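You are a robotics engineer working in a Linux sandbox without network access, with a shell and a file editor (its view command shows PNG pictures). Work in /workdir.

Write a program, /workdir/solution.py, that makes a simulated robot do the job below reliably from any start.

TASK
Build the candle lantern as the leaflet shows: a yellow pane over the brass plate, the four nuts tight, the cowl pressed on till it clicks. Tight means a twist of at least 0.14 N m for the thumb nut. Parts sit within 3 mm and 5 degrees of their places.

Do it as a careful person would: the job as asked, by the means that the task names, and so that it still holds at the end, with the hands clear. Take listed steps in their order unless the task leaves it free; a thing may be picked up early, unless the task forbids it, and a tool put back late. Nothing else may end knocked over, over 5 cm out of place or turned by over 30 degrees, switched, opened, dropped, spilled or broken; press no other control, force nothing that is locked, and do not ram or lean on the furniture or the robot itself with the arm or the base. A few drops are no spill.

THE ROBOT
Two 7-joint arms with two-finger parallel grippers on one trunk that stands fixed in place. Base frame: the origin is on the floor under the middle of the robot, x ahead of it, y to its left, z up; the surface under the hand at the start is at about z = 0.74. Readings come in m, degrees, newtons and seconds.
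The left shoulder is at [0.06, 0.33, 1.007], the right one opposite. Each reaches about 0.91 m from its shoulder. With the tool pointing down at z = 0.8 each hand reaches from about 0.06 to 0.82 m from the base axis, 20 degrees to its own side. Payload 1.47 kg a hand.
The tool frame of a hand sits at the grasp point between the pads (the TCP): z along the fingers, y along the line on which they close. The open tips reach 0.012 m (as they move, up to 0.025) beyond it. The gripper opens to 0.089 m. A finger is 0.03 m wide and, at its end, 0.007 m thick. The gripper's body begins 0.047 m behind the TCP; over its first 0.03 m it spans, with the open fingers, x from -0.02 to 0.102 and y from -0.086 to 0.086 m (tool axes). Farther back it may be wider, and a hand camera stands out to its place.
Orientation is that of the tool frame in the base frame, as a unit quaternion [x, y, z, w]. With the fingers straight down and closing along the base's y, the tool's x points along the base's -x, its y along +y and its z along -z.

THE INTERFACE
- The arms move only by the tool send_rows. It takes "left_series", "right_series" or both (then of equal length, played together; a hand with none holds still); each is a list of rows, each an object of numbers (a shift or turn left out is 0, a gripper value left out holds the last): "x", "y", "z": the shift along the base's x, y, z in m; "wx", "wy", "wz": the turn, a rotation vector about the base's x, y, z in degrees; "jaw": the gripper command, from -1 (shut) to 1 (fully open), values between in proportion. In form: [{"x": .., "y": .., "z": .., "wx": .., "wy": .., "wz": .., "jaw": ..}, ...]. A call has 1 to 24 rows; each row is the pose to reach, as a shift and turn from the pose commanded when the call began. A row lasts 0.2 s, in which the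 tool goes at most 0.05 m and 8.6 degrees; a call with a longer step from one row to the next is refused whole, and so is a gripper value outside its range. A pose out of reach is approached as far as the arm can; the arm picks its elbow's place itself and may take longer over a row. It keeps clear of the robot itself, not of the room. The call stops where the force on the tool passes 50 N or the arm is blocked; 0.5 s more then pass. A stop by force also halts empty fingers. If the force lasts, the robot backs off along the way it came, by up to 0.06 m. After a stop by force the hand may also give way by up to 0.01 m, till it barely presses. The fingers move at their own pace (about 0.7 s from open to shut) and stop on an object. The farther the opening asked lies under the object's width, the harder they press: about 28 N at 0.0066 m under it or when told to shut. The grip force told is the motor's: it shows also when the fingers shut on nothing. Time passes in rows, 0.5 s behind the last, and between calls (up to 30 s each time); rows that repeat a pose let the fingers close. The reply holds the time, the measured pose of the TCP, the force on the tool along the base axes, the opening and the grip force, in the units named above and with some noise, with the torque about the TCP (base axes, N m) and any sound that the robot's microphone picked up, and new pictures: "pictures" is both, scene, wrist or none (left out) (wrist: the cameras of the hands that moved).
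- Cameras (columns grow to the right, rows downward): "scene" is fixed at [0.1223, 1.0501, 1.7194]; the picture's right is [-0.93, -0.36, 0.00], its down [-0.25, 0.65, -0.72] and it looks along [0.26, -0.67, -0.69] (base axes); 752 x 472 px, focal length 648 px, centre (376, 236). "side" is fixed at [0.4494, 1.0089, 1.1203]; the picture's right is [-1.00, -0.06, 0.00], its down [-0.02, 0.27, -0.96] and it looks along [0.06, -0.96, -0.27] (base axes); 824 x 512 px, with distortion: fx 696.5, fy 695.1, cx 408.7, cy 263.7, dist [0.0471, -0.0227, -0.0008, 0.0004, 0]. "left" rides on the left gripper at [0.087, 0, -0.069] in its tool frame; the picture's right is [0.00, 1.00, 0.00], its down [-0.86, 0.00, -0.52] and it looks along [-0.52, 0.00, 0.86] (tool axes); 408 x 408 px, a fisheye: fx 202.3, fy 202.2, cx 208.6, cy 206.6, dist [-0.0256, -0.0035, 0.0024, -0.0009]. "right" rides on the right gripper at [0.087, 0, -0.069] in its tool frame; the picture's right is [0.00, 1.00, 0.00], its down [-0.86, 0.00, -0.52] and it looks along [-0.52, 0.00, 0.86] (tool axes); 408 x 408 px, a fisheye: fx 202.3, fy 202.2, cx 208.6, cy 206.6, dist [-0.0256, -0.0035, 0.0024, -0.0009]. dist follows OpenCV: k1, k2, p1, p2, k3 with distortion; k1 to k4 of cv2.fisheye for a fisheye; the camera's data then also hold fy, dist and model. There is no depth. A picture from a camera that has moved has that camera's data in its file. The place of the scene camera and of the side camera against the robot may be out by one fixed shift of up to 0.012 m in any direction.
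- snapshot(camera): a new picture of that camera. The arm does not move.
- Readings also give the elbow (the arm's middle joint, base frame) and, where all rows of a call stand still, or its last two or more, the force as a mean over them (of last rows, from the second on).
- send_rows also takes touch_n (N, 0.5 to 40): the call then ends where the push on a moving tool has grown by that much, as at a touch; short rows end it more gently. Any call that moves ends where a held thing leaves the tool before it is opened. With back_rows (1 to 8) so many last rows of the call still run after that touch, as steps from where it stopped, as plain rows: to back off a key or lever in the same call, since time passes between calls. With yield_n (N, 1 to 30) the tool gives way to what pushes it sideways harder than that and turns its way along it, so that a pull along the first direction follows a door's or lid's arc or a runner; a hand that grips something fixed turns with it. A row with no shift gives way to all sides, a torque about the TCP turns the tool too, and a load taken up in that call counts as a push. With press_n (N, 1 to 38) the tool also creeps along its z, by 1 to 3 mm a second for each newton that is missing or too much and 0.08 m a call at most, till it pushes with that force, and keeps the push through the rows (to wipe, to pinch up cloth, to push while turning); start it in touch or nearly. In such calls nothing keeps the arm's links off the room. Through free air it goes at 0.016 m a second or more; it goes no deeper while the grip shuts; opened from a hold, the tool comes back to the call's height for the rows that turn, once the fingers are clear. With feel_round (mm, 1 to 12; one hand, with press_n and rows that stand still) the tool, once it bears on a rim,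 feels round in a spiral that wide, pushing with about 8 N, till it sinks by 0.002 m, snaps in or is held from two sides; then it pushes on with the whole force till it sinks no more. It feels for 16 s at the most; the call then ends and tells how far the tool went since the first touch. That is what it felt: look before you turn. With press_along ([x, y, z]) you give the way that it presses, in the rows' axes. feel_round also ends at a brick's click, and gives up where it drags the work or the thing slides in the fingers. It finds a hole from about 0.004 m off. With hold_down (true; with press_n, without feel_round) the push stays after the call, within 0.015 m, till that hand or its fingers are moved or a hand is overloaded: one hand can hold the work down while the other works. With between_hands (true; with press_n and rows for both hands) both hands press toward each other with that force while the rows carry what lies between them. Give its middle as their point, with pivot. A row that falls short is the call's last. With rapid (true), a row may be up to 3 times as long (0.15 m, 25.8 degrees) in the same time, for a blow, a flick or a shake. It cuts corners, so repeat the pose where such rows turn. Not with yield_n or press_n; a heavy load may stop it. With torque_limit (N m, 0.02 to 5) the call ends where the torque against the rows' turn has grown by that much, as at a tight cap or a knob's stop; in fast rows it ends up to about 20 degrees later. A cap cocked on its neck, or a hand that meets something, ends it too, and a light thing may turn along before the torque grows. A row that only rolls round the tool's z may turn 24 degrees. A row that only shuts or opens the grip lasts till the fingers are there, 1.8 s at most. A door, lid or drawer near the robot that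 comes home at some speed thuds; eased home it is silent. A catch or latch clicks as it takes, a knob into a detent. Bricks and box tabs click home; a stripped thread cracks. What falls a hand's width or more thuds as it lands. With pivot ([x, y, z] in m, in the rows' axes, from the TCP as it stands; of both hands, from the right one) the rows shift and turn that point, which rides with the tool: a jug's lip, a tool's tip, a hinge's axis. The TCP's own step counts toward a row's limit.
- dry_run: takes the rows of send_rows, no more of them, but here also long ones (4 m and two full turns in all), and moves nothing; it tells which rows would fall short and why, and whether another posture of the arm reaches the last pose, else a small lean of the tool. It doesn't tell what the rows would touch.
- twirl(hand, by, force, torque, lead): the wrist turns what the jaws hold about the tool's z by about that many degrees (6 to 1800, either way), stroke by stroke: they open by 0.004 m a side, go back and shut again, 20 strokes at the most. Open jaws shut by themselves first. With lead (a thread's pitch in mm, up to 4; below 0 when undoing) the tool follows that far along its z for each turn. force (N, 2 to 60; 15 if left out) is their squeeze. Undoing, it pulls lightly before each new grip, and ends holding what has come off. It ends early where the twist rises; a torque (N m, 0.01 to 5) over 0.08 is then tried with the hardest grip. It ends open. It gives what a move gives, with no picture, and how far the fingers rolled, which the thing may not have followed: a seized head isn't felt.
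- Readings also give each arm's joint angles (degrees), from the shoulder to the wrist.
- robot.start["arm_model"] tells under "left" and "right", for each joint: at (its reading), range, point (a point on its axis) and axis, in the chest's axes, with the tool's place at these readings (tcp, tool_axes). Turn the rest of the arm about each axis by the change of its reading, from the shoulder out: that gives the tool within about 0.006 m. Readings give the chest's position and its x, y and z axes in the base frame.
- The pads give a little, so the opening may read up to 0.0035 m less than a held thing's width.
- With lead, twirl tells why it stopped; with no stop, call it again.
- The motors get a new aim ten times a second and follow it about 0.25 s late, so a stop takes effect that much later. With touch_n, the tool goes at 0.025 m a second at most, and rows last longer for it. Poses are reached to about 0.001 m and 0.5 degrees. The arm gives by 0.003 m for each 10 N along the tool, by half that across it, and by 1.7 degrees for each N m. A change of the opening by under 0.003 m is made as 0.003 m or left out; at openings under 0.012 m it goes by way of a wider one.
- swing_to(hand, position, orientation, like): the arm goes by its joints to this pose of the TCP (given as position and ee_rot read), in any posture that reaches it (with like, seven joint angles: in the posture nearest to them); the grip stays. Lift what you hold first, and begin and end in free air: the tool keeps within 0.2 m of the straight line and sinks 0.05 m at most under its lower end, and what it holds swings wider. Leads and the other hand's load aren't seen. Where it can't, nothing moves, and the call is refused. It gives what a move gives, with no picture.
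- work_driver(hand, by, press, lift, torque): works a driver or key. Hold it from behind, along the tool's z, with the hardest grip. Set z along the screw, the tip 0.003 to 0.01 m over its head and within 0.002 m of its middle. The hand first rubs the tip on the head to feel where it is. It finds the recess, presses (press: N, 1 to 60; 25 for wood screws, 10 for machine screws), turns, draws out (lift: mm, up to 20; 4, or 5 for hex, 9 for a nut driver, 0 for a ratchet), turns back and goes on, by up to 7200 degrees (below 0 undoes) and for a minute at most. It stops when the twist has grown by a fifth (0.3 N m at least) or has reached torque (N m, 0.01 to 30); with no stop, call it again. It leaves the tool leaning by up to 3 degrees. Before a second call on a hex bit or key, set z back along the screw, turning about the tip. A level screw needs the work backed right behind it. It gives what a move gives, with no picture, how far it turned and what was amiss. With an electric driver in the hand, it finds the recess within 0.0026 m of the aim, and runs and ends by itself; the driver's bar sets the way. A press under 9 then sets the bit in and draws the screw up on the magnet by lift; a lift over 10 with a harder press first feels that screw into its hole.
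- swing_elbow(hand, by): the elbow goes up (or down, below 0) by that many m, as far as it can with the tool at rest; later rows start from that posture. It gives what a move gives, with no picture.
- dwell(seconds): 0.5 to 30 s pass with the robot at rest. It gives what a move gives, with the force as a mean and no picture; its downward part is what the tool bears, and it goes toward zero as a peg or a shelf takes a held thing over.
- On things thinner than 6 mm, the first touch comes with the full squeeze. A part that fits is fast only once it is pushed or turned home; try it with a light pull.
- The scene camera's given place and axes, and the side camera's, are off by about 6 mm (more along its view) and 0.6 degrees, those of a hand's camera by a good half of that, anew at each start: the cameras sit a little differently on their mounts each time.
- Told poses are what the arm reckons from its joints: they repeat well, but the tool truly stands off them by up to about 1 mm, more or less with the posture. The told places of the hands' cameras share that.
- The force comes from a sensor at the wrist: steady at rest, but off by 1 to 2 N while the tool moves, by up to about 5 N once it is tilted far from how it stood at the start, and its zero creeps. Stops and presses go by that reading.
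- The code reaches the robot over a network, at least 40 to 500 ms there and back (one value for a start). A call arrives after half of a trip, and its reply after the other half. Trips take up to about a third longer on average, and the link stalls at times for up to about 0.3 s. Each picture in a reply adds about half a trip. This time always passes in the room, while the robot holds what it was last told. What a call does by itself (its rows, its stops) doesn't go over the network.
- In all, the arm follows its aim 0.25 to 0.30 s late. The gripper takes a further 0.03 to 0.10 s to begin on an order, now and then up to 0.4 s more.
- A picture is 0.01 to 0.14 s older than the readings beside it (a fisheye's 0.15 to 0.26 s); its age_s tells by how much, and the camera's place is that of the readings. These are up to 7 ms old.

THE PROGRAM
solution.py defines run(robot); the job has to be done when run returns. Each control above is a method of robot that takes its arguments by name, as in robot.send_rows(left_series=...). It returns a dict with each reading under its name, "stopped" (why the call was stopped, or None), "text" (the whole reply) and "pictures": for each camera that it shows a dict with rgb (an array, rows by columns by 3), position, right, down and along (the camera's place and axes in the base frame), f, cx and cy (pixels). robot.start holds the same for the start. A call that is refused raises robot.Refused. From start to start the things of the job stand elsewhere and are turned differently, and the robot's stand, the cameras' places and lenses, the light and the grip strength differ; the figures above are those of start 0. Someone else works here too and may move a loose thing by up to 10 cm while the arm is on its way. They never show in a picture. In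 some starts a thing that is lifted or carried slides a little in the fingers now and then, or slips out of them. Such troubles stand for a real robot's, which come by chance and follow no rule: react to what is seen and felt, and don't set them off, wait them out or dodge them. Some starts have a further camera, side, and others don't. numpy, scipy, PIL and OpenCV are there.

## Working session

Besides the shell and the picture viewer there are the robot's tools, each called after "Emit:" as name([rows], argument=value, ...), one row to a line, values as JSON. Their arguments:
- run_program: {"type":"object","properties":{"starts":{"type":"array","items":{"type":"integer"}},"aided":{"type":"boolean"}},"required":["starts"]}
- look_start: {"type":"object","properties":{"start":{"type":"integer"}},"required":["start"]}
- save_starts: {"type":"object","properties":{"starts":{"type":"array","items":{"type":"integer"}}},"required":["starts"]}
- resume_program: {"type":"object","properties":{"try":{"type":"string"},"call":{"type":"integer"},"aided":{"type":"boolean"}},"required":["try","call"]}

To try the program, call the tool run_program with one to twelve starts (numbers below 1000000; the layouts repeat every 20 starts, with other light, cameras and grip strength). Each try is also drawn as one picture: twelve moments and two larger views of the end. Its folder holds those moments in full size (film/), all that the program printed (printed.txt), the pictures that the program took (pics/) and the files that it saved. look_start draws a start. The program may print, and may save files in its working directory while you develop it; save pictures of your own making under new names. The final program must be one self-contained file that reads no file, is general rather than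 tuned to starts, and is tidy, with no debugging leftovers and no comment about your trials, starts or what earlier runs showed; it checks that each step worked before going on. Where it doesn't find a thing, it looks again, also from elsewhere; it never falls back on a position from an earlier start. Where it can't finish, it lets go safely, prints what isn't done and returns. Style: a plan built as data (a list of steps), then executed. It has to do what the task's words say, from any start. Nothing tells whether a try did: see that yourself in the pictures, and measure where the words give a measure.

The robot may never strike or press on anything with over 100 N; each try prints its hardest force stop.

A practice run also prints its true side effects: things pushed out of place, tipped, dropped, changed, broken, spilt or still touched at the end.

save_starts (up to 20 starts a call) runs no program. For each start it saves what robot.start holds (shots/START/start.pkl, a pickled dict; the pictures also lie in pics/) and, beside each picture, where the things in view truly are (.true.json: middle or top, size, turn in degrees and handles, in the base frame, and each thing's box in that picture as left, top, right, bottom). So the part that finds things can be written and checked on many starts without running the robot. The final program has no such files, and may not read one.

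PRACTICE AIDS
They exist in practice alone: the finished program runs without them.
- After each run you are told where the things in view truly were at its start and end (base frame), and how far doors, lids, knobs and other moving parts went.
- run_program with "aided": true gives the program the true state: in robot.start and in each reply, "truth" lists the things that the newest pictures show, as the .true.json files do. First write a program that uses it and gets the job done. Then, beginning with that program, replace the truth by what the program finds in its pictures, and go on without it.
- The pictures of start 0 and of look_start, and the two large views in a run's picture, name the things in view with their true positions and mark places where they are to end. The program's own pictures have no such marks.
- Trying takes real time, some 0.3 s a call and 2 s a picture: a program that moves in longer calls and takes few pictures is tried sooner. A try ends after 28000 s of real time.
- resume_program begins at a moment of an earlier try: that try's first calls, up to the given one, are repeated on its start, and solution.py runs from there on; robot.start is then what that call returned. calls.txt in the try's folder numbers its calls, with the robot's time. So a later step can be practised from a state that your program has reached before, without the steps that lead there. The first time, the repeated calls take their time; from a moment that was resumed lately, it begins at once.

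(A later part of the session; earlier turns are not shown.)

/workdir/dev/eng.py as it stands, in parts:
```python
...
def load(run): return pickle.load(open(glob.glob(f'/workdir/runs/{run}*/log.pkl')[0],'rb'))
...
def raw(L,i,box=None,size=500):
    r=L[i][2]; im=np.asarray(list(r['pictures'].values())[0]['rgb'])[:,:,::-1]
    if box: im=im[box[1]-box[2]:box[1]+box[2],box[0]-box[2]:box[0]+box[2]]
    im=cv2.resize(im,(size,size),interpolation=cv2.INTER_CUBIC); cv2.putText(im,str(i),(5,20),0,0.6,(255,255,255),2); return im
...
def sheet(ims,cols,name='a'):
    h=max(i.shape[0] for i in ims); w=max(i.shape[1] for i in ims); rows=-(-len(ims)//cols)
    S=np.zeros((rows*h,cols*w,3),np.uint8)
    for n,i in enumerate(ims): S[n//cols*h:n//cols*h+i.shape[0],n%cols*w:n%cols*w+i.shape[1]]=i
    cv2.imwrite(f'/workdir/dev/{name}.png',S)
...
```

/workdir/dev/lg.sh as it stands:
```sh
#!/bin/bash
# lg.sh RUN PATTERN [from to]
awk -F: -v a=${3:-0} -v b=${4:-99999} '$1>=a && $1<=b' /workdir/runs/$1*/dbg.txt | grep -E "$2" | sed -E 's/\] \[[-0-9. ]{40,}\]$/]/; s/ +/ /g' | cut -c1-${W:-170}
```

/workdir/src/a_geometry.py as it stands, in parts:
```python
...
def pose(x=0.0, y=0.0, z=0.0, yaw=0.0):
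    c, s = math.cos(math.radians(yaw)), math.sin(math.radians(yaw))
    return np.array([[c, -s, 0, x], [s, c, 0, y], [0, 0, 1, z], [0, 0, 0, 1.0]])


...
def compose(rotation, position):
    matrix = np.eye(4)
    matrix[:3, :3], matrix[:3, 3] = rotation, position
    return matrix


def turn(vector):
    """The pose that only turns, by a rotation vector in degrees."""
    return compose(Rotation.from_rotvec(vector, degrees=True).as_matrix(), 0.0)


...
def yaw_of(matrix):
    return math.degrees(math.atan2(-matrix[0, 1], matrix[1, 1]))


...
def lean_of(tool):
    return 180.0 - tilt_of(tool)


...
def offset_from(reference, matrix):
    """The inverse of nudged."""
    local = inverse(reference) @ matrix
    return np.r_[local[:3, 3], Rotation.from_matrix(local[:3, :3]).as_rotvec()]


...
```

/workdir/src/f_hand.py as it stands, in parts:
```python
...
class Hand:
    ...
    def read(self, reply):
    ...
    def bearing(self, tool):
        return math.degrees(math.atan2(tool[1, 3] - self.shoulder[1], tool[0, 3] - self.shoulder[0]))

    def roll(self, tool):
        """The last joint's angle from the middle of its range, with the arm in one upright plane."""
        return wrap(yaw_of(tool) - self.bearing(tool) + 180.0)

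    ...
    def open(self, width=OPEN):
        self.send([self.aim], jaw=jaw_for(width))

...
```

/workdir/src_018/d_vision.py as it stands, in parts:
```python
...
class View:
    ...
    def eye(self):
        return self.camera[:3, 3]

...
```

Emit:
run_program(starts=[70,72,73,75,76,77])

```text
start 70: the program ran to its end; ended at 2070 s after 729 calls; force stops 0; side effects: none; picture: runs/021_start70/film.png
truly, at the start (base frame, m): lantern base middle [0.66, 0.191, 0.802], turned -163.0 degrees; candle dish middle [0.474, 0.222, 0.748], turned -92.0 degrees; stub candle middle [0.499, -0.085, 0.762], turned -5.0 degrees; grooved post middle [0.38, 0.53, 0.795], turned -74.0 degrees; yellow pane middle [0.524, 0.37, 0.791], turned -96.0 degrees; grooved post middle [0.394, 0.482, 0.795], turned 106.0 degrees; teal pane middle [0.559, 0.366, 0.791], turned -96.0 degrees; grooved post middle [0.408, 0.434, 0.795], turned 16.0 degrees; yellow pane middle [0.628, 0.358, 0.791], turned -96.0 degrees; grooved post middle [0.422, 0.386, 0.795], turned -74.0 degrees; teal pane middle [0.594, 0.362, 0.791], turned -96.0 degrees; top frame middle [0.655, -0.183, 0.745], turned 145.0 degrees; copper hood middle [0.611, -0.039, 0.765], turned -11.0 degrees; thumb nut middle [0.515, 0.023, 0.747], turned 72.0 degrees; thumb nut middle [0.469, 0.099, 0.747], turned -46.0 degrees; thumb nut middle [0.609, 0.067, 0.747], turned -35.0 degrees
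truly, at the end (base frame, m): lantern base middle [0.639, 0.193, 0.802], turned -162.0 degrees; candle dish middle [0.473, 0.221, 0.748], turned -90.0 degrees; stub candle middle [0.49, -0.09, 0.762], turned -5.0 degrees; grooved post middle [0.381, 0.285, 0.785], turned -60.0 degrees; yellow pane middle [0.415, 0.014, 0.783], turned 30.0 degrees; grooved post middle [0.394, 0.482, 0.795], turned 106.0 degrees; teal pane middle [0.559, 0.367, 0.791], turned -96.0 degrees; grooved post middle [0.408, 0.434, 0.795], turned 16.0 degrees; yellow pane middle [0.629, 0.359, 0.791], turned -96.0 degrees; grooved post middle [0.422, 0.386, 0.795], turned -74.0 degrees; teal pane middle [0.594, 0.363, 0.791], turned -96.0 degrees; top frame middle [0.655, -0.183, 0.745], turned 145.0 degrees; copper hood middle [0.611, -0.039, 0.765], turned -11.0 degrees; thumb nut middle [0.515, 0.023, 0.747], turned 72.0 degrees; thumb nut middle [0.469, 0.1, 0.747], turned -21.0 degrees; thumb nut middle [0.609, 0.067, 0.747], turned -35.0 degrees
trouble: the left hand does not get to [ 0.5  -0.09  0.96]
candle 78 astray [] missing []
trouble: made drop of nut
nut 108 astray [] missing []
trouble: made drop of yellow pane
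yellow pane 336 astray ['yellow pane'] missing []
trouble: made drop of post
post 693 astray [] missing []
trouble: the left hand does not get to [ 0.45 -0.23  0.95]
cowl 727 astray [] missing []
SLID 0 hops 0 calls 729 real 1194 cpu 403

start 72: the program ran to its end; ended at 1768 s after 659 calls; force stops 0; side effects: lantern cowl on the floor; picture: runs/021_start72/film.png
truly, at the start (base frame, m): lantern base middle [0.395, 0.12, 0.802], turned -47.0 degrees; candle dish middle [0.553, 0.172, 0.748], turned 25.0 degrees; stub candle middle [0.252, 0.229, 0.762], turned -121.0 degrees; grooved post middle [0.3, 0.453, 0.795], turned -98.0 degrees; yellow pane middle [0.405, 0.312, 0.791], turned -83.0 degrees; grooved post middle [0.293, 0.403, 0.795], turned 82.0 degrees; teal pane middle [0.44, 0.316, 0.791], turned -83.0 degrees; grooved post middle [0.286, 0.354, 0.795], turned -8.0 degrees; yellow pane middle [0.51, 0.324, 0.791], turned -83.0 degrees; grooved post middle [0.279, 0.304, 0.795], turned -98.0 degrees; teal pane middle [0.475, 0.32, 0.791], turned -83.0 degrees; top frame middle [0.437, -0.123, 0.745], turned 86.0 degrees; copper hood middle [0.458, -0.334, 0.765], turned 97.0 degrees; thumb nut middle [0.542, -0.32, 0.747], turned 66.0 degrees; thumb nut middle [0.604, -0.186, 0.747], turned 164.0 degrees; thumb nut middle [0.293, -0.346, 0.747], turned 176.0 degrees
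truly, at the end (base frame, m): lantern base middle [0.395, 0.12, 0.802], turned -47.0 degrees; candle dish middle [0.553, 0.172, 0.748], turned 25.0 degrees; stub candle middle [0.252, 0.229, 0.762], turned -121.0 degrees; grooved post middle [0.3, 0.453, 0.795], turned -98.0 degrees; yellow pane middle [0.405, 0.312, 0.791], turned -84.0 degrees; grooved post middle [0.297, -0.132, 0.785], turned -60.0 degrees; teal pane middle [0.44, 0.316, 0.791], turned -84.0 degrees; grooved post middle [0.286, 0.354, 0.795], turned -8.0 degrees; yellow pane middle [0.31, -0.241, 0.783], turned -150.0 degrees; grooved post middle [0.279, 0.304, 0.795], turned -98.0 degrees; teal pane middle [0.536, 0.03, 0.783], turned 150.0 degrees; top frame middle [0.437, -0.123, 0.745], turned 86.0 degrees; copper hood middle [0.458, -0.334, 0.765], turned 97.0 degrees; thumb nut middle [0.542, -0.32, 0.747], turned 66.0 degrees; thumb nut middle [0.596, -0.181, 0.747], turned 173.0 degrees; thumb nut middle [0.293, -0.346, 0.747], turned 176.0 degrees
trouble: made drop of cowl
cowl 82 astray [] missing ['cowl']
trouble: made drop of post
trouble: the right hand does not get to [0.13 0.23 0.92]
post 258 astray [] missing ['cowl']
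trouble: made drop of teal pane
teal pane 468 astray [] missing ['cowl']
trouble: the right hand does not get to [ 0.6  -0.19  0.95]
nut 533 astray [] missing ['cowl']
trouble: made drop of yellow pane
trouble: the right hand does not get to [ 0.15 -0.26  0.92]
yellow pane 646 astray [] missing ['cowl']
Traceback (most recent call last):
  File "solution.py", line 2219, in run
    try: _run(REC)
         ~~~~^^^^^
  File "solution.py", line 2178, in run
    for hand in b.hands: b.park(hand)
                         ~~~~~~^^^^^^
  File "solution.py", line 1330, in park
    self.cross(hand, goal)
    ~~~~~~~~~~^^^^^^^^^^^^
  File "solution.py", line 1325, in cross
    hand.move(goal, jaw=jaw)
    ~~~~~~~~~^^^^^^^^^^^^^^^
  File "solution.py", line 1160, in move
    raise OutOfReach(f"the {self.name} hand does not get to {np.round(goal[:3, 3], 3)}")
<run_path>.OutOfReach: the right hand does not get to [ 0.28 -0.5   1.05]

SLID 0 hops 0 calls 659 real 1036 cpu 343

start 73: the program ran to its end; ended at 836 s after 386 calls; force stops 0; side effects: none; picture: runs/021_start73/film.png
truly, at the start (base frame, m): lantern base middle [0.487, 0.073, 0.802], turned -126.0 degrees; candle dish middle [0.325, 0.147, 0.748], turned 14.0 degrees; stub candle middle [0.33, -0.228, 0.762], turned 6.0 degrees; grooved post middle [0.347, 0.45, 0.795], turned -57.0 degrees; yellow pane middle [0.506, 0.259, 0.791], turned -78.0 degrees; grooved post middle [0.374, 0.408, 0.795], turned 123.0 degrees; teal pane middle [0.54, 0.266, 0.791], turned -78.0 degrees; grooved post middle [0.402, 0.366, 0.795], turned 33.0 degrees; yellow pane middle [0.608, 0.28, 0.791], turned -78.0 degrees; grooved post middle [0.429, 0.324, 0.795], turned -57.0 degrees; teal pane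 middle [0.574, 0.273, 0.791], turned -78.0 degrees; top frame middle [0.395, -0.348, 0.745], turned 83.0 degrees; copper hood middle [0.628, -0.248, 0.765], turned -151.0 degrees; thumb nut middle [0.305, -0.118, 0.747], turned 15.0 degrees; thumb nut middle [0.429, -0.15, 0.747], turned 112.0 degrees; thumb nut middle [0.25, 0.114, 0.747], turned -98.0 degrees
truly, at the end (base frame, m): lantern base middle [0.487, 0.073, 0.802], turned -126.0 degrees; candle dish middle [0.353, 0.129, 0.748], turned 16.0 degrees; stub candle middle [0.309, -0.209, 0.762], turned 6.0 degrees; grooved post middle [0.506, -0.102, 0.785], turned -60.0 degrees; yellow pane middle [0.506, 0.259, 0.791], turned -78.0 degrees; grooved post middle [0.427, -0.058, 0.785], turned -90.0 degrees; teal pane middle [0.54, 0.266, 0.791], turned -78.0 degrees; grooved post middle [0.402, 0.366, 0.795], turned 33.0 degrees; yellow pane middle [0.608, 0.28, 0.791], turned -78.0 degrees; grooved post middle [0.429, 0.324, 0.795], turned -57.0 degrees; teal pane middle [0.574, 0.273, 0.791], turned -78.0 degrees; top frame middle [0.395, -0.348, 0.745], turned 83.0 degrees; copper hood middle [0.628, -0.248, 0.765], turned -151.0 degrees; thumb nut middle [0.305, -0.118, 0.747], turned 15.0 degrees; thumb nut middle [0.429, -0.15, 0.747], turned 112.0 degrees; thumb nut middle [0.254, 0.228, 0.747], turned -170.0 degrees
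trouble: made drop of dish
dish 56 astray [] missing []
trouble: made drop of post
post 138 astray [] missing []
trouble: made drop of post
trouble: the right hand does not get to [0.27 0.34 0.92]
trouble: the right hand does not get to [0.34 0.33 0.92]
trouble: the right hand does not get to [0.26 0.33 0.92]
trouble: the right hand does not get to [0.29 0.35 0.81]
post 287 astray [] missing []
trouble: the nut is not where it was
trouble: made drop of nut
nut 354 astray [] missing []
trouble: the left hand does not get to [ 0.33 -0.23  0.96]
candle 384 astray [] missing []
SLID 0 hops 0 calls 386 real 499 cpu 113

start 75: the program ran to its end; ended at 560 s after 248 calls; force stops 0; side effects: none; picture: runs/021_start75/film.png
truly, at the start (base frame, m): lantern base middle [0.523, 0.221, 0.802], turned -24.0 degrees; candle dish middle [0.289, 0.219, 0.748], turned 163.0 degrees; stub candle middle [0.444, 0.101, 0.762], turned -91.0 degrees; grooved post middle [0.265, 0.473, 0.795], turned -81.0 degrees; yellow pane middle [0.459, 0.411, 0.791], turned -105.0 degrees; grooved post middle [0.273, 0.423, 0.795], turned 99.0 degrees; teal pane middle [0.493, 0.402, 0.791], turned -105.0 degrees; grooved post middle [0.281, 0.374, 0.795], turned 9.0 degrees; yellow pane middle [0.561, 0.384, 0.791], turned -105.0 degrees; grooved post middle [0.289, 0.325, 0.795], turned -81.0 degrees; teal pane middle [0.527, 0.393, 0.791], turned -105.0 degrees; top frame middle [0.43, -0.013, 0.745], turned -172.0 degrees; copper hood middle [0.329, -0.205, 0.765], turned -5.0 degrees; thumb nut middle [0.581, -0.088, 0.747], turned -168.0 degrees; thumb nut middle [0.292, -0.048, 0.747], turned -177.0 degrees; thumb nut middle [0.246, -0.244, 0.747],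 turned 150.0 degrees
truly, at the end (base frame, m): lantern base middle [0.524, 0.221, 0.802], turned -24.0 degrees; candle dish middle [0.289, 0.219, 0.748], turned 163.0 degrees; stub candle middle [0.444, 0.101, 0.762], turned -91.0 degrees; grooved post middle [0.316, 0.439, 0.785], turned -107.0 degrees; yellow pane middle [0.46, 0.412, 0.791], turned -105.0 degrees; grooved post middle [0.273, 0.423, 0.795], turned 99.0 degrees; teal pane middle [0.28, 0.09, 0.783], turned -120.0 degrees; grooved post middle [0.281, 0.374, 0.795], turned 9.0 degrees; yellow pane middle [0.561, 0.385, 0.791], turned -105.0 degrees; grooved post middle [0.452, 0.28, 0.785], turned -148.0 degrees; teal pane middle [0.527, 0.393, 0.791], turned -105.0 degrees; top frame middle [0.43, -0.013, 0.745], turned -172.0 degrees; copper hood middle [0.355, -0.195, 0.765], turned 0.0 degrees; thumb nut middle [0.581, -0.088, 0.747], turned -168.0 degrees; thumb nut middle [0.292, -0.048, 0.747], turned -177.0 degrees; thumb nut middle [0.246, -0.244, 0.747], turned 150.0 degrees
trouble: made drop of post
post 63 astray [] missing []
trouble: the left hand does not get to [0.56 0.03 0.95]
nut 93 astray [] missing []
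trouble: the left hand does not get to [ 0.33 -0.2   0.98]
hood 123 astray [] missing []
trouble: made drop of post
post 155 astray [] missing []
trouble: made drop of teal pane
teal pane 247 astray [] missing []
Traceback (most recent call last):
  File "solution.py", line 2219, in run
    try: _run(REC)
         ~~~~^^^^^
  File "solution.py", line 2178, in run
    for hand in b.hands: b.park(hand)
                         ~~~~~~^^^^^^
  File "solution.py", line 1330, in park
    self.cross(hand, goal)
    ~~~~~~~~~~^^^^^^^^^^^^
  File "solution.py", line 1325, in cross
    hand.move(goal, jaw=jaw)
    ~~~~~~~~~^^^^^^^^^^^^^^^
  File "solution.py", line 1154, in move
    raise Trouble(f"the {self.name} hand was stopped: {self.stopped}")
<run_path>.Trouble: the right hand was stopped: stopped in row 18 (right hand): the arm was blocked; the commanded pose is now the measured one

SLID 0 hops 0 calls 248 real 384 cpu 95

start 76: the program ran to its end; ended at 893 s after 375 calls; force stops 0; side effects: none; picture: runs/021_start76/film.png
truly, at the start (base frame, m): lantern base middle [0.414, 0.007, 0.802], turned -106.0 degrees; candle dish middle [0.561, 0.133, 0.748], turned 154.0 degrees; stub candle middle [0.474, -0.315, 0.762], turned 107.0 degrees; grooved post middle [0.329, 0.361, 0.795], turned -76.0 degrees; yellow pane middle [0.448, 0.246, 0.791], turned -72.0 degrees; grooved post middle [0.341, 0.313, 0.795], turned 104.0 degrees; teal pane middle [0.482, 0.256, 0.791], turned -72.0 degrees; grooved post middle [0.353, 0.264, 0.795], turned 14.0 degrees; yellow pane middle [0.548, 0.278, 0.791], turned -72.0 degrees; grooved post middle [0.365, 0.216, 0.795], turned -76.0 degrees; teal pane middle [0.515, 0.267, 0.791], turned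 -72.0 degrees; top frame middle [0.613, -0.17, 0.745], turned 54.0 degrees; copper hood middle [0.376, -0.413, 0.765], turned -93.0 degrees; thumb nut middle [0.55, -0.291, 0.747], turned -24.0 degrees; thumb nut middle [0.607, -0.309, 0.747], turned -23.0 degrees; thumb nut middle [0.4, -0.189, 0.747], turned 97.0 degrees
truly, at the end (base frame, m): 
trouble: made drop of post
post 56 astray [] missing []
trouble: made drop of post
post 154 astray [] missing []
trouble: made drop of dish
dish 186 astray [] missing []
trouble: made drop of teal pane
teal pane 344 astray [] missing []
trouble: made drop of yellow pane
yellow pane 373 astray ['yellow pane'] missing []
SLID 0 hops 0 calls 375 real 577 cpu 170

start 77: the program ran to its end; ended at 2551 s after 930 calls; force stops 0; side effects: pressed on studio wall south with the arm or base; picture: runs/021_start77/film.png
truly, at the start (base frame, m): lantern base middle [0.362, 0.24, 0.802], turned -71.0 degrees; candle dish middle [0.344, 0.106, 0.748], turned 38.0 degrees; stub candle middle [0.403, -0.024, 0.762], turned 94.0 degrees; grooved post middle [0.376, 0.536, 0.795], turned -84.0 degrees; yellow pane middle [0.473, 0.44, 0.791], turned -120.0 degrees; grooved post middle [0.381, 0.486, 0.795], turned 96.0 degrees; teal pane middle [0.503, 0.423, 0.791], turned -120.0 degrees; grooved post middle [0.387, 0.437, 0.795], turned 6.0 degrees; yellow pane middle [0.564, 0.388, 0.791], turned -120.0 degrees; grooved post middle [0.392, 0.387, 0.795], turned -84.0 degrees; teal pane middle [0.533, 0.405, 0.791], turned -120.0 degrees; top frame middle [0.562, 0.008, 0.745], turned 171.0 degrees; copper hood middle [0.568, 0.238, 0.765], turned -83.0 degrees; thumb nut middle [0.348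, -0.165, 0.747], turned -96.0 degrees; thumb nut middle [0.381, -0.084, 0.747], turned 161.0 degrees; thumb nut middle [0.454, 0.065, 0.747], turned -70.0 degrees
truly, at the end (base frame, m): lantern base middle [0.362, 0.24, 0.802], turned -71.0 degrees; candle dish middle [0.344, 0.106, 0.748], turned 38.0 degrees; stub candle middle [0.403, -0.024, 0.762], turned 94.0 degrees; grooved post middle [0.376, 0.536, 0.795], turned -84.0 degrees; yellow pane middle [0.49, 0.15, 0.783], turned 150.0 degrees; grooved post middle [0.381, 0.486, 0.795], turned 96.0 degrees; teal pane middle [0.505, 0.424, 0.791], turned -121.0 degrees; grooved post middle [0.386, 0.437, 0.795], turned 17.0 degrees; yellow pane middle [0.565, 0.388, 0.791], turned -121.0 degrees; grooved post middle [0.392, 0.387, 0.795], turned -84.0 degrees; teal pane middle [0.535, 0.406, 0.791], turned -121.0 degrees; top frame middle [0.562, 0.008, 0.745], turned 171.0 degrees; copper hood middle [0.566, 0.24, 0.765], turned -60.0 degrees; thumb nut middle [0.354, -0.164, 0.747], turned -94.0 degrees; thumb nut middle [0.381, -0.084, 0.747], turned 161.0 degrees; thumb nut middle [0.454, 0.065, 0.747], turned -70.0 degrees
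 pose is now the measured one
trouble: the right hand was stopped: stopped in row 2 (right hand): the arm was blocked (forearm on something outside); the commanded pose is now the measured one
trouble: the right hand was stopped: stopped in row 2 (right hand): the arm was blocked (forearm on something outside); the commanded pose is now the measured one
trouble: the right hand was stopped: stopped in row 2 (right hand): the arm was blocked (forearm on something outside); the commanded pose is now the measured one
FAILED dish the right hand was stopped: stopped in row 2 (right hand): the arm was blocked (forearm on something outside); the commanded pose is now the measured one
dish 534 astray [] missing ['cowl']
trouble: the right hand was stopped: stopped in row 2 (right hand): the arm was blocked (forearm on something outside); the commanded pose is now the measured one
trouble: the right hand was stopped: stopped in row 2 (right hand): the arm was blocked (forearm on something outside); the commanded pose is now the measured one
trouble: the right hand was stopped: stopped in row 2 (right hand): the arm was blocked (forearm on something outside); the commanded pose is now the measured one
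trouble: the right hand was stopped: stopped in row 2 (right hand): the arm was blocked (forearm on something outside); the commanded pose is now the measured one
trouble: the right hand was stopped: stopped in row 2 (right hand): the arm was blocked (forearm on something outside); the commanded pose is now the measured one
trouble: the right hand was stopped: stopped in row 2 (right hand): the arm was blocked; the commanded pose is now the measured one
trouble: the left hand does not get to [ 0.35 -0.17  0.95]
trouble: the right hand was stopped: stopped in row 13 (right hand): the arm was blocked; the commanded pose is now the measured one
FAILED nut the right hand was stopped: stopped in row 13 (right hand): the arm was blocked; the commanded pose is now the measured one
nut 671 astray [] missing ['yellow pane', 'nut']
trouble: the left hand does not get to [0.57 0.24 0.98]
trouble: the right hand was stopped: stopped in row 12 (right hand): the arm was blocked (forearm on something outside); the commanded pose is now the measured one
trouble: the right hand was stopped: stopped in row 12 (right hand): the arm was blocked (forearm on something outside); the commanded pose is now the measured one
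hood 928 astray [] missing []
SLID 0 hops 0 calls 930 real 1373 cpu 389
```

```bash
cd /workdir && for s in 70 72 73; do echo "== $s"; W=150 bash dev/lg.sh 021_start$s "NOTE|TROUBLE|DROP|gone|put down|heard" | sed -E 's/yaw [-0-9.]+ n \[[^]]*\] //; s/([0-9])\.[0-9]{1,2}([] ])/\1\2/g; s/NOTE //; s/TROUBLE OutOfReach the/OOR/; s/hand does not get to//' | tr '\n' '|' ; echo; done
```

```text
== 70
38: put down, short 0.1923|64: OOR left  [ 0 -0 0]|67: put down, short 2.531|91: DROP made nut [0 0 0]|91: TROUBLE Lost made drop of nut|92: heard thud|99: hunt [nut [469 99 739] sup 0.96/188] tilt 0 0 12 0.8319|108: hunt [nut [469 99 739] sup 0.89/282] tilt 0 0 22 0.7293|119: heard thud|120: DROP made yellow pane [0 0 0]|120: TROUBLE Lost made drop of yellow pane|130: hunt [yellow pane [612 307 746] sup 0.95/461] tilt 80 0 17 0.9251|140: hunt [yellow pane [612 307 745] sup 0.94/782] tilt 80 0 40 0.9238|140: drag [yellow pane [612 307 745] sup 0.94/782] left [-115 31 0. ] 20|153: hunt [yellow pane [610 307 746] sup 1.00/424] tilt 80 0 17 0.9644|162: hunt [yellow pane [610 307 745] sup 0.98/843] tilt 80 0 38 0.9282|162: drag [yellow pane [610 307 745] sup 0.98/843] left [-115 31 0. ] 20|175: hunt [yellow pane [608 308 746 ] sup 0.99/413] tilt 80 0 17 0.9637|186: hunt [yellow pane [608 308 745] sup 0.98/829] tilt 80 0 38 0.9247|186: drag [yellow pane [608 308 745] sup 0.98/829] left [-115 31 0. ] 20|202: hunt [yellow pane [606 308 746] sup 0.99/384] tilt 80 0 17 0.9648|211: hunt [yellow pane [606 308 745] sup 0.98/830] tilt 80 0 39 0.9244|211: drag [yellow pane [606 308 745] sup 0.98/830] left [-115 31 0. ] 20|227: hunt [yellow pane [606 308 745] sup 0.98/386] tilt 80 0 17 0.9646|236: hunt [yellow pane [606 309 745] sup 0.97/830] tilt 80 0 38 0.9266|236: drag [yellow pane [606 309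 745] sup 0.97/830] left [-115 31 0. ] 20|252: hunt [yellow pane [604 309 745] sup 0.98/390] tilt 80 0 17 0.9644|261: hunt [yellow pane [604 309 745] sup 0.98/823] tilt 80 0 38 0.9252|261: drag [yellow pane [604 309 745] sup 0.98/823] left [-115 31 0. ] 20|278: hunt [yellow pane [602 309 745] sup 0.98/387] tilt 80 0 16 0.9635|287: hunt [yellow pane [602 309 745 ] sup 0.98/817] tilt 80 0 39 0.9256|287: drag [yellow pane [602 309 745 ] sup 0.98/817] left [-115 31 0. ] 20|304: hunt [yellow pane [600 310 745 ] sup 0.98/386] tilt 80 0 17 0.9644|313: hunt [yellow pane [600 310 744] sup 0.94/812] tilt 80 0 39 0.926|313: drag [yellow pane [600 310 744] sup 0.94/812] left [-115 31 0. ] 0|327: hunt [yellow pane [596 310 745] sup 0.98/422] tilt 80 0 17 0.9636|336: hunt [yellow pane [596 311 744] sup 0.97/804] tilt 80 0 39 0.9291|336: drag [yellow pane [596 311 744] sup 0.97/804] left [-115 31 0. ] 0|349: hunt [yellow pane [592 312 745] sup 0.98/417] tilt 80 0 17 0.9638|358: hunt [yellow pane [592 312 744] sup 0.98/788] tilt 80 0 38 0.928|358: drag [yellow pane [592 312 744] sup 0.98/788] left [-115 31 0. ] 0|372: hunt [yellow pane [587 313 745. ] sup 0.99/415] tilt 80 0 17 0.9633|383: hunt [yellow pane [587 313 744] sup 0.97/760] tilt 80 0 38 0.925|383: drag [yellow pane [587 313 744] sup 0.97/760] left [-115 31 0. ] 0|396: hunt [yellow pane [583 313 745] sup 0.99/396] tilt 80 0 17 0.9621|407: hunt [yellow pane [583 313 744] sup 0.96/788] tilt 81 0 39 0.9262|407: drag [yellow pane [583 313 744] sup 0.96/788] left [-96 25 0. ] 0|421: hunt [yellow pane [578 314 744] sup 0.99/469] tilt 81 0 18 0.9575|430: hunt [yellow pane [578 314 744] sup 0.97/766] tilt 81 0 39 0.9206|430: drag [yellow pane [578 314 744] sup 0.97/766] left [-96 25 0. ] 0|444: hunt [yellow pane [574 315 744] sup 0.98/463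] tilt 81 0 17 0.9562|453: hunt [yellow pane [574 316 744] sup 0.96/798] tilt 81 0 39 0.9224|453: drag [yellow pane [574 316 744] sup 0.96/798] left [-96 25 0. ] 0|466: hunt [yellow pane [571 316 744] sup 0.98/458] tilt 81 0 17 0.9587|475: hunt [yellow pane [571 316 743] sup 0.95/801] tilt 81 0 39 0.922|475: retrieve [yellow pane [555 232 757 ] sup 0.95/801] 20 left 75 7|488: put down, short 3.087|498: retrieve [yellow pane [466 -21 742] sup 0.81/580] 6.481 left odd 90 0|514: over yellow pane 0.3013 [ 0 -1 -0] False|524: put down, short -1.114|526: heard thud|537: gone [yellow pane [412 22 740] sup 0.17/563]|537: hunt [yellow pane [371 96 741] sup 0.76/561] tilt 90 0 20 0.9855|546: hunt [yellow pane [371 97 741] sup 0.70/830] tilt 90 0 41 0.9376|560: heard thud|561: DROP made post [0 0 0]|561: TROUBLE Lost made drop of post|570: hunt [post [517 399 766] sup 0.95/468] tilt 0 0 12 0.8328|579: hunt [post [517 399 766 ] sup 0.85/904] tilt 0 0 25 0.8589|579: retrieve [post [517 399 766 ] sup 0.85/904] 0.7382 left 180 0|592: put down, short -0.1301|605: retrieve [yellow pane [412 21 741] sup 0.70/830] 6.511 left odd 90 0|622: over yellow pane 0.08781 [ 0 -1 -0] False|632: put down, short -0.3847|634: heard thud|644: gone [yellow pane [412 21 740] sup 0.18/560]|644: hunt [yellow pane [369 95 741] sup 0.79/561] tilt 90 0 19 0.9839|654: hunt [yellow pane [413 20 741] sup 0.70/836] tilt 90 0 36 0.9349|654: retrieve [yellow pane [413 20 741] sup 0.70/836] 6.524 left odd 90 0|671: over yellow pane -0.06618 [ 0 -2 -0] False|681: put down, short -1.215|710: OOR left  [ 0 -0 0]|713: put down, short -0.2996|
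== 72
40: heard thud|41: heard thud|41: DROP made cowl [ 0 -0 0]|41: TROUBLE Lost made drop of cowl|42: heard thud|51: hunt [cowl [172 -61 834] sup 0.09/243] tilt 12 0 2 0.9895|71: hunt [cowl [438 307 810] sup 0.44/91] tilt 71 0 3 0.566|82: hunt [cowl [436 303 812] sup 0.28/233] tilt 75 0 8 0.4955|93: heard thud|94: DROP made post [0 0 0]|94: TROUBLE Lost made drop of post|110: hunt [post [313 362 750] sup 0.70/344] tilt 73 0 13 0.9107|120: hunt [post [314 362 751] sup 0.84/604] tilt 73 0 30 0.9304|120: hunt [cowl [149 216 849] sup 0.12/191] tilt 157 0 1 0.9837|127: OOR right  [0 0 0]|127: retrieve [post [392 325 777] sup 0.84/604] 15 left 75 9|141: put down, short 0.118|152: hunt [cowl [671 28 764. ] sup 0.00/0] tilt 180 0 1 0|172: hunt [cowl [439 306 812] sup 0.34/101] tilt 68 0 2 0.5353|183: hunt [cowl [436 303 814] sup 0.30/260] tilt 76 0 9 0.4905|183: retrieve [post [556 -10 750] sup 0.98/301] 3.381 left odd 90 0|201: over post 0.348 [0 0 0] False|212: put down, short -0.3644|225: hunt [cowl [ 148 -138 740. ] sup 0.12/193] tilt 0 0 2 0.9849|247: hunt [cowl [438 306 812] sup 0.41/96] tilt 70 0 3 0.5442|258: hunt [cowl [438 306 812] sup 0.29/225] tilt 72 0 9 0.4999|269: heard thud|270: DROP made teal pane [0 0 0]|270: TROUBLE Lost made drop of teal pane|278: hunt [teal pane [444 302 767] sup 0.98/361] tilt 52 0 18 0.994|287: hunt [teal pane [443 302 767] sup 0.95/686] tilt 52 0 41 0.9806|287: hunt [cowl [229 207 820] sup 0.20/122] tilt 50 0 1 0.9978|302: hunt [cowl [145 142 885] sup 0.11/306] tilt 163 0 4 0.9871|321: hunt [cowl [435 311 789] sup 0.36/55] tilt 90 0 3 0.5183|332: hunt [cowl [436 305 813 ] sup 0.32/239] tilt 70 0 10 0.5264|332: retrieve [teal pane [444 303 767] sup 0.96/245] 9.861 left 135 7|346: put down, short -0.06984|358: gone [teal pane [535 31 739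 ] sup 0.12/598]|358: hunt [teal pane [540 39. 741] sup 0.98/570] tilt 90 0 20 0.9932|367: hunt [teal pane [495 -34 741] sup 0.97/828] tilt 90 0 38 0.9744|367: hunt [cowl [673 25 764. ] sup 0.00/0] tilt 180 0 1 0|386: hunt [cowl [437 304 808] sup 0.32/91] tilt 66 0 3 0.5839|398: hunt [cowl [435 309 803] sup 0.31/217] tilt 91 0 8 0.5218|398: retrieve [teal pane [540 38 741] sup 0.97/383] 6.797 right odd 90 0|417: over teal pane -0.1495 [-0 -0 -0] False|427: put down, short 1.264|438: hunt [cowl [532 35 763] sup 0.14/111] tilt 180 0 1 0.05472|457: hunt [cowl [440 305 811] sup 0.37/110] tilt 68 0 3 0.5398|468: hunt [cowl [454 310 813] sup 0.32/194] tilt 116 0 8 0.464|486: OOR right  [ 0 -0 0]|489: put down, short -0.1864|501: hunt [cowl [ 404 -106 763] sup 0.22/157] tilt 180 0 1 0.001721|521: hunt [cowl [439 305 811] sup 0.32/95] tilt 67 0 3 0.546|533: hunt [cowl [455 306 814] sup 0.30/184] tilt 109 0 8 0.4594|544: heard thud|545: DROP made yellow pane [0 0 0]|545: TROUBLE Lost made drop of yellow pane|553: hunt [yellow pane [448 210 748] sup 0.98/576] tilt 83 0 20 0.9712|562: hunt [yellow pane [449 211 748] sup 0.99/859] tilt 83 0 45 0.999|562: hunt [cowl [546. 31 764 ] sup 0.19/93] tilt 96 0 1 0.4594|581: hunt [cowl [452 312 812] sup 0.30/73] tilt 115 0 3 0.5949|593: hunt [cowl [453 314 811] sup 0.26/216] tilt 107 0 8 0.4624|593: retrieve [yellow pane [464 127 758] sup 0.93/392] 16 left odd 90 13|610: over yellow pane 0.02035 [ 1. 0 -0] False|621: put down, short -0.801|637: hunt [cowl [ 146 -192 739] sup 0.13/199] tilt 0 0 2 0.9991|646: OOR right  [ 0 -0 0]|
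== 73
38: heard thud|39: DROP made dish [0 0 0]|39: TROUBLE Lost made drop of dish|47: hunt [dish [353 129 740] sup 0.67/267] tilt 0 0 13 0.9919|56: hunt [dish [353 128 739] sup 0.71/508] tilt 0 0 29 0.9982|68: heard thud|69: DROP made post [0 0 0]|69: TROUBLE Lost made drop of post|78: hunt [post [358 252 750] sup 0.98/360] tilt 90 0 12 0.9231|91: hunt [post [359 251 750] sup 0.92/780] tilt 90 0 28 0.9475|91: retrieve [post [359 251 750] sup 0.92/780] 3.675 right odd 90 0|113: over post 0.1598 [-0 0 0] False|127: put down, short 0.3629|150: heard thud|151: DROP made post [0 0 0]|151: TROUBLE Lost made drop of post|160: hunt [post [282 343 749] sup 0.93/351] tilt 90 0 12 0.9222|175: hunt [post [283 343 749] sup 0.90/631] tilt 90 0 27 0.9441|175: retrieve [post [366 377 749 ] sup 0.90/631] 12 right 135 45|185: OOR right  [0 0 0]|185: retrieve [post [365 378 750] sup 0.88/112] 13 right 135 45|192: OOR right  [0 0 0]|192: retrieve [post [365 378 750] sup 0.88/112] 14 right 135 45|200: OOR right  [0 0 0]|200: retrieve [post [285 342 750 ] sup 0.68/107] 15 right 60 30|212: OOR right  [0 0 0]|213: retrieve [post [283 342 750] sup 0.78/230] 15 right 75 15|228: put down, short 1.414|244: retrieve [post [299 214 749] sup 0.98/389] 3.907 left odd 90 0|266: over post 0.09162 [0 0 0. ] False|276: put down, short -0.008671|296: TROUBLE Lost the nut is not where it was|306: hunt [nut [261 59 740] sup 0.80/188] tilt 0 0 12 0.8082|320: hunt [nut [261 59 740] sup 0.83/288] tilt 0 0 21 0.746|332: heard thud|333: DROP made nut [0 0 0]|333: TROUBLE Lost made drop of nut|341: hunt [nut [255 228 740] sup 0.94/136] tilt 0 0 6 0.5948|354: hunt [nut [254 227 740] sup 0.87/288] tilt 0 0 16 0.6875|370: OOR left  [ 0 -0 0]|373: put down, short 2.678|
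```

```bash
cd /workdir && cat > dev/jt.py <<'E'
"""jt.py RUN hand from to [step]: joints over calls"""
exec(open('/workdir/dev/eng.py').read())
L=load(sys.argv[1]); h=sys.argv[2]; last=None
for i in range(int(sys.argv[3]),min(len(L),int(sys.argv[4])+1)):
    k,kw,r=L[i]
    if isinstance(r,dict) and h+'_position' in r:
        J=np.round(r[h+'_joint angles']).astype(int)
        if last is None or np.abs(J-last).max()>(int(sys.argv[5]) if len(sys.argv)>5 else 3) or r['stopped']:
            T=compose(Rotation.from_quat(r[h+'_ee_rot']).as_matrix(),r[h+'_position'])
            print(i,k[:7],(T[:3,3]*100).round().astype(int),f"y{yaw_of(T):.0f} l{lean_of(T):.0f}",J,'el',(np.array(r[h+'_elbow'])*100).round().astype(int),(r['stopped'] or '')[28:60]); last=J
    elif not isinstance(r,dict): print(i,k,r[1][:80])
E
python dev/jt.py 021_start72 right 622 660 10| sed -E 's/ +/ /g; s/\[ /[/g'; echo; python dev/jt.py 021_start75 right 195 250 10| sed -E 's/ +/ /g; s/\[ /[/g'; grep -m3 -n "TROUBLE Trouble" runs/021_start77/dbg.txt | cut -c1-150
```

```text
622 send_ro [31 -24 81] y-150 l0 [0 -25 23 168 16 37 -22] el [-2 -31 129] 
623 send_ro [31 -24 92] y-150 l0 [1 -41 18 159 13 62 -22] el [-10 -32 126] 
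625 send_ro [24 -29 92] y-35 l0 [33 -67 -18 169 -17 77 -115] el [-14 -48 117] 
628 swing_e [24 -29 92] y-35 l0 [18 -65 -6 170 -5 75 -128] el [-17 -41 118] 
629 send_ro [29 -29 92] y160 l0 [-25 -57 32 162 27 72 4] el [-13 -21 121] 
630 swing_e [29 -29 92] y161 l0 [-8 -51 16 164 14 67 17] el [-13 -29 123] 
631 send_ro [31 -29 92] y90 l0 [-26 -50 31 160 25 68 76] el [-10 -22 123] 
632 swing_e [31 -29 92] y90 l0 [-3 -44 11 161 8 63 91] el [-11 -31 125] 
634 send_ro [36 -24 92] y-180 l0 [19 -27 -2 151 -1 56 18] el [-2 -36 129] 
636 send_ro [31 -19 92] y-90 l0 [41 -34 -10 155 -7 59 -54] el [-2 -42 128] 
638 send_ro [13 -18 92] y-45 l0 [66 -70 0 172 0 79 -69] el [-5 -56 116] 
640 send_ro [14 -20 92] y-25 l0 [46 -79 10 173 10 86 -107] el [-14 -52 111] 

195 send_ro [28 -50 105] y180 l0 [-38 -40 0 138 0 82 -38] el [-6 -24 127] 
222 send_ro [43 -20 108] y180 l45 [-21 -21 12 127 49 86 -19] el [1 -30 130] 
223 send_ro [43 -15 103] y180 l45 [-17 -19 18 134 54 75 -20] el [2 -30 130] 
232 send_ro [43 -12 100] y180 l0 [-21 -14 46 122 11 68 21] el [4 -28 130] 
233 send_ro [28 9 97] y-120 l0 [-4 2 67 116 -2 63 4] el [9 -28 130] 
234 send_ro [28 9 82] y-120 l0 [9 22 55 126 -26 44 21] el [19 -27 127] 
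235 send_ro [28 9 81] y-120 l0 [10 24 54 126 -28 43 22] el [20 -26 126] ): the force on the tool changed
237 send_ro [28 9 92] y-120 l0 [-1 9 65 121 -10 56 10] el [13 -28 129] 
238 send_ro [23 9 92] y0 l0 [-19 22 93 125 -26 59 -92] el [18 -32 128] 
239 swing_e [23 9 92] y-0 l0 [-21 10 92 126 -13 56 -102] el [13 -30 130] 
241 send_ro [26 6 92] y-167 l0 [-53 8 117 129 -8 54 56] el [11 -31 130] 
242 send_ro [28 4 92] y90 l0 [-65 8 125 130 -8 54 155] el [10 -32 130] 
244 send_ro [33 9 92] y-180 l0 [-73 -14 127 114 13 58 47] el [7 -22 128] 
246 send_ro [28 14 92] y-90 l0 [-80 -16 142 109 11 59 -33] el [7 -21 128] 
248 send_ro [28 -47 104] y-176 l0 [-137 70 140 137 -38 105 11] el [-11 -53 114] d): the arm was blocked; the com
168:369: TROUBLE Trouble the right hand was stopped: stopped in row 13 (right hand): the arm was blocked; the commanded pose is now the measured one
180:388: TROUBLE Trouble the right hand was stopped: stopped in row 20 (right hand): the arm was blocked; the commanded pose is now the measured one
187:401: TROUBLE Trouble the right hand was stopped: stopped in row 13 (right hand): the arm was blocked; the commanded pose is now the measured one
```

```bash
cd /workdir && cat > dev/t40.py <<'E'
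exec(open('/workdir/dev/eng.py').read())
for d in sorted(sum([glob.glob(f'/workdir/runs/{r}*/log.pkl') for r in sys.argv[1:]],[])):
    L=pickle.load(open(d,'rb')); out=d.split('/')[-2]
    for h in('left','right'):
        J=np.array([r[h+'_joint angles'] for k,kw,r in L if isinstance(r,dict) and h+'_position' in r])
        out+=f"  {h[0]} j1 {J[:,0].min():.0f}..{J[:,0].max():.0f} j3 {J[:,2].min():.0f}..{J[:,2].max():.0f} n>70 {(abs(J[:,2])>70).sum()} j5 {abs(J[:,4]).max():.0f}"
    print(out)
print([j['range'] for j in [dict(zip(L[0][2]['arm_model']['right'].keys(),[v[i] if len(v)==7 else 0 for v in L[0][2]['arm_model']['right'].values()])) for i in range(7)]])
E
python dev/t40.py 018 021; python dev/jt.py 021_start77 right 335 392 14| sed -E 's/ +/ /g; s/\[ /[/g'
```

```text
018_start45  l j1 -175..38 j3 -15..171 n>70 433 j5 42  r j1 -86..55 j3 -32..91 n>70 3 j5 40
018_start50  l j1 -50..46 j3 -44..47 n>70 0 j5 28  r j1 -51..43 j3 -10..32 n>70 0 j5 22
018_start53  l j1 -50..69 j3 -42..61 n>70 0 j5 44  r j1 -51..62 j3 -27..56 n>70 0 j5 52
018_start55  l j1 -50..52 j3 -22..41 n>70 0 j5 36  r j1 -51..37 j3 -10..33 n>70 0 j5 22
018_start56  l j1 -50..43 j3 -34..63 n>70 0 j5 30  r j1 -51..82 j3 -49..51 n>70 0 j5 30
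018_start57  l j1 -78..57 j3 -31..55 n>70 0 j5 31  r j1 -51..75 j3 -33..53 n>70 0 j5 38
018_start58  l j1 -175..63 j3 -35..172 n>70 343 j5 43  r j1 -66..57 j3 -21..42 n>70 0 j5 31
018_start59  l j1 -175..42 j3 -28..165 n>70 370 j5 44  r j1 -51..60 j3 -37..74 n>70 6 j5 35
018_start61  l j1 -50..40 j3 -34..50 n>70 0 j5 31  r j1 -67..80 j3 -45..61 n>70 0 j5 36
018_start62  l j1 -79..21 j3 -13..72 n>70 2 j5 44  r j1 -71..33 j3 -12..45 n>70 0 j5 34
018_start63  l j1 -175..40 j3 -28..170 n>70 668 j5 72  r j1 -52..82 j3 -49..54 n>70 0 j5 33
018_start64  l j1 -51..55 j3 -40..48 n>70 0 j5 36  r j1 -64..54 j3 -38..48 n>70 0 j5 36
021_start70  l j1 -75..70 j3 -63..66 n>70 0 j5 63  r j1 -60..24 j3 -13..90 n>70 2 j5 57
021_start72  l j1 -82..85 j3 -50..68 n>70 0 j5 63  r j1 -65..90 j3 -40..62 n>70 0 j5 59
021_start73  l j1 -73..82 j3 -45..116 n>70 13 j5 63  r j1 -175..46 j3 -10..172 n>70 235 j5 45
021_start75  l j1 -72..79 j3 -50..52 n>70 0 j5 60  r j1 -137..24 j3 -10..142 n>70 7 j5 58
021_start76  l j1 -50..89 j3 -57..62 n>70 0 j5 63  r j1 -51..83 j3 -48..53 n>70 0 j5 55
021_start77  l j1 -175..45 j3 -62..172 n>70 545 j5 64  r j1 -175..67 j3 -40..174 n>70 457 j5 78
[[-175.0, 175.0], [-116.0, 118.0], [-175.0, 175.0], [-3.0, 181.0], [-175.0, 175.0], [-95.0, 178.0], [-175.0, 175.0]]
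335 send_ro [28 -50 105] y-180 l0 [-44 -40 4 138 3 82 -41] el [-4 -22 126] 
357 send_ro [48 12 92] y-165 l0 [-95 -43 124 82 37 74 12] el [12 -11 120] 
358 swing_e [48 12 92] y-165 l0 [-112 -33 152 83 16 67 23] el [16 -16 123] 
364 send_ro [47 16 78] y-166 l0 [-111 -49 153 82 25 55 22] el [17 -10 116] 
367 send_ro [47 16 93] y-166 l0 [-109 -39 148 73 21 73 24] el [16 -13 121] 
368 send_ro [43 -12 98] y-90 l0 [-114 12 145 125 -7 65 -55] el [8 -36 130] 
369 send_ro [43 -13 98] y-90 l84 [-90 58 92 146 43 41 -123] el [11 -58 117] d): the arm was blocked; the com
370 swing_e [43 -13 98] y-90 l84 [-81 11 77 142 77 80 -143] el [12 -39 129] 
371 send_ro [49 15 93] y-90 l0 [-94 -61 104 67 58 89 -67] el [13 -7 114] 
372 swing_e [49 15 93] y-90 l0 [-115 -40 154 70 17 74 -50] el [18 -14 120] 
373 send_ro [49 15 78] y-90 l0 [-113 -50 153 80 24 56 -55] el [18 -11 116] 
374 send_ro [49 15 78] y-90 l0 [-113 -50 153 80 25 56 -55] el [18 -10 116] ): the force on the tool changed
376 send_ro [49 15 92] y-90 l0 [-112 -41 150 72 20 73 -52] el [17 -13 120] 
377 send_ro [44 15 92] y0 l0 [-105 -33 149 84 18 67 -139] el [14 -15 123] 
379 send_ro [47 12 92] y-167 l0 [-90 -45 118 84 40 75 12] el [11 -10 120] 
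380 swing_e [47 12 92] y-167 l0 [-114 -31 157 86 13 66 26] el [16 -17 123] 
381 send_ro [49 10 92] y90 l0 [-102 -37 134 85 27 70 119] el [14 -14 122] 
382 swing_e [49 10 92] y90 l0 [-119 -30 159 86 11 66 128] el [17 -17 124] 
384 send_ro [56 10 92] y-145 l0 [-122 -45 151 65 21 75 -4] el [21 -14 118] 
388 send_ro [29 -47 104] y-178 l0 [-137 69 140 136 -38 104 14] el [-11 -53 115] d): the arm was blocked; the com
389 swing_e [29 -47 104] y-178 l0 [-172 49 154 139 -20 87 -11] el [-13 -38 123] 
390 send_ro [50 11 92] y-165 l0 [-113 -36 150 80 19 69 20] el [17 -15 122] 
```

```bash
cd /workdir && cat > dev/t41.py <<'E'
exec(open('/workdir/dev/eng.py').read())
from scipy.optimize import least_squares
def fk(m,J):
    T=np.eye(4)
    for a0,p,ax,j in zip(m['at'],m['point'],m['axis'],J):
        T=T@pose(*p)@turn(np.array(ax)*(j-a0))@pose(*-np.array(p))
    return pose(0,0,1.007)@T@compose(np.array(m['tool_axes']).T,m['tcp'])
if __name__=='__main__':
  rows=[]
  for run in ('018_start45','018_start58','018_start63','021_start73','021_start75','021_start77','018_start56','021_start70'):
    L=load(run)
    for h in('left','right'):
        m=L[0][2]['arm_model'][h]; H=Hand(type('R',(),{'start':L[0][2]}),h); last=0
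        for i,(k,kw,r) in enumerate(L):
            if isinstance(r,dict) and h+'_position' in r:
                J=np.array(r[h+'_joint angles']); T=fk(m,J)
                if abs(J[2])>50 and T[2,3]>0.9 and lean_of(T)<5 and abs(J[2]-last)>15:
                    last=J[2]; N=[-H.side*H.bearing(T),5,0,110,0,65,H.side*H.roll(T)]
                    N=least_squares(lambda q:np.r_[offset_from(T,fk(m,q))*[1e3,1e3,1e3,300,300,300],q[2]*.1],N).x
                    P=[fk(m,J+(N-J)*s) for s in np.linspace(0,1,15)]; D=np.array([p[:3,3]-T[:3,3] for p in P])*1000
                    rows.append((round(J[2]),round(J[1]),round(D[:,2].min()),round(D[:,2].max()),round(np.hypot(*D[:,:2].T).max()),round(max(lean_of(p) for p in P))))
  rows=np.array(sorted(rows)); print('j3 j2 zmin zmax side lean',len(rows)); print(rows[::max(1,len(rows)//28)].tolist()); print(rows[:,2].min())
E
python dev/t41.py
```

```text
j3 j2 zmin zmax side lean 259
[[-57, -37, 0, 32, 5, 4], [54, 12, -11, 0, 3, 1], [67, 2, -3, 0, 0, 0], [93, 22, -58, 0, 19, 9], [105, -22, 0, 103, 10, 11], [112, -7, 0, 32, 1, 4], [116, -5, 0, 27, 1, 3], [121, -43, 0, 335, 61, 31], [124, -43, 0, 350, 66, 33], [128, -44, 0, 384, 77, 35], [131, -20, 0, 139, 12, 15], [133, -53, 0, 512, 151, 46], [135, -36, 0, 313, 45, 30], [137, -36, 0, 314, 45, 30], [139, 69, -185, 0, 71, 53], [141, 42, -166, 0, 58, 35], [142, -16, 0, 121, 9, 13], [142, 59, -187, 0, 57, 48], [146, 34, -137, 0, 85, 30], [149, 5, -32, 0, 4, 4], [151, -25, 0, 226, 18, 23], [154, -47, 0, 502, 137, 45], [157, -31, 0, 305, 36, 29], [158, 34, -162, 0, 50, 32], [159, 35, -165, 0, 54, 33], [161, 34, -165, 0, 53, 33], [164, -29, 0, 297, 32, 28], [166, 41, -148, 0, 119, 40], [170, -29, 0, 300, 32, 29]]
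-188
```

```bash
cd /workdir && cat > /tmp/q.py <<'E'
exec(open('/workdir/dev/eng.py').read())
L=load('021_start70')
for a in (140,313):
  for i in range(a,a+7):
    k,kw,r=L[i]
    if k=='send_rows' and 'left_series' in kw:
        print(i,len(kw['left_series']),{x:y for x,y in kw.items() if 'series' not in x},(np.array(r['left_position'])*1000).round(1),r['left_contact_force'],r['left_finger_gap'],[l for l in r['text'].split('\n') if not l.startswith(('left_','right_','chest','t:'))])
sheet([raw(L,i,None,400) for i in range(131,141) if L[i][0]=='snapshot'][:3],3)
E
python /tmp/q.py | cut -c1-330
```

```text
141 19 {} [561.3 262.4 922.2] [-0.1, 0.0, 0.0] 0.0 ["left joints allow a turn about the tool's z of: [70.0, -280.0]"]
142 13 {'touch_n': 3.5} [560.9 262.2 810.7] [0.2, 0.2, -0.2] 0.0 ["left joints allow a turn about the tool's z of: [70.0, -300.0]"]
143 18 {'touch_n': 3.5} [562.1 251.8 782.5] [-0.7, 0.3, 0.7] 0.0 ["left joints allow a turn about the tool's z of: [120.0, -310.0]", "stopped in row 18 (left hand): the force on the tool changed by as much as was asked; the commanded pose now lies on the row's line, as far along as the tool got"]
144 24 {'press_n': 4.0, 'press_along': [0, 0, -1]} [446.  282.9 767.9] [1.6, -0.7, 3.9] 0.0 ["left joints allow a turn about the tool's z of: [50.0, -310.0]"]
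145 5 {} [445.6 282.7 919.9] [-0.1, 0.5, -0.5] 0.0 ["left joints allow a turn about the tool's z of: [70.0, -280.0]"]
146 9 {} [415.3 348.4 920.5] [-0.1, 0.0, -0.4] 0.0887 ["left joints allow a turn about the tool's z of: [30.0, -360.0]"]
314 15 {} [550.6 259.1 917.9] [-0.5, 1.0, -0.4] 0.0 ["left joints allow a turn about the tool's z of: [120.0, -230.0]"]
315 12 {'touch_n': 3.5} [550.5 259.2 807.9] [-0.7, 0.7, -0.5] 0.0 ["left joints allow a turn about the tool's z of: [160.0, -270.0]"]
316 18 {'touch_n': 3.5} [551.5 259.  780.6] [-0.5, 1.1, 0.5] 0.0 ["left joints allow a turn about the tool's z of: [160.0, -270.0]", "stopped in row 17 (left hand): the force on the tool changed by as much as was asked; the commanded pose now lies on the row's line, as far along as the tool got"]
317 24 {'press_n': 4.0, 'press_along': [0, 0, -1]} [435.9 290.  764.2] [2.4, 0.1, 4.3] 0.0 ["left joints allow a turn about the tool's z of: [130.0, -230.0]"]
318 5 {} [434.6 289.9 915.8] [-0.3, 0.9, -0.3] 0.0 ["left joints allow a turn about the tool's z of: [120.0, -280.0]"]
319 2 {} [436.6 290.  918.4] [-0.6, 1.1, -0.2] 0.0 ["left joints allow a turn about the tool's z of: [120.0, -280.0]"]
```

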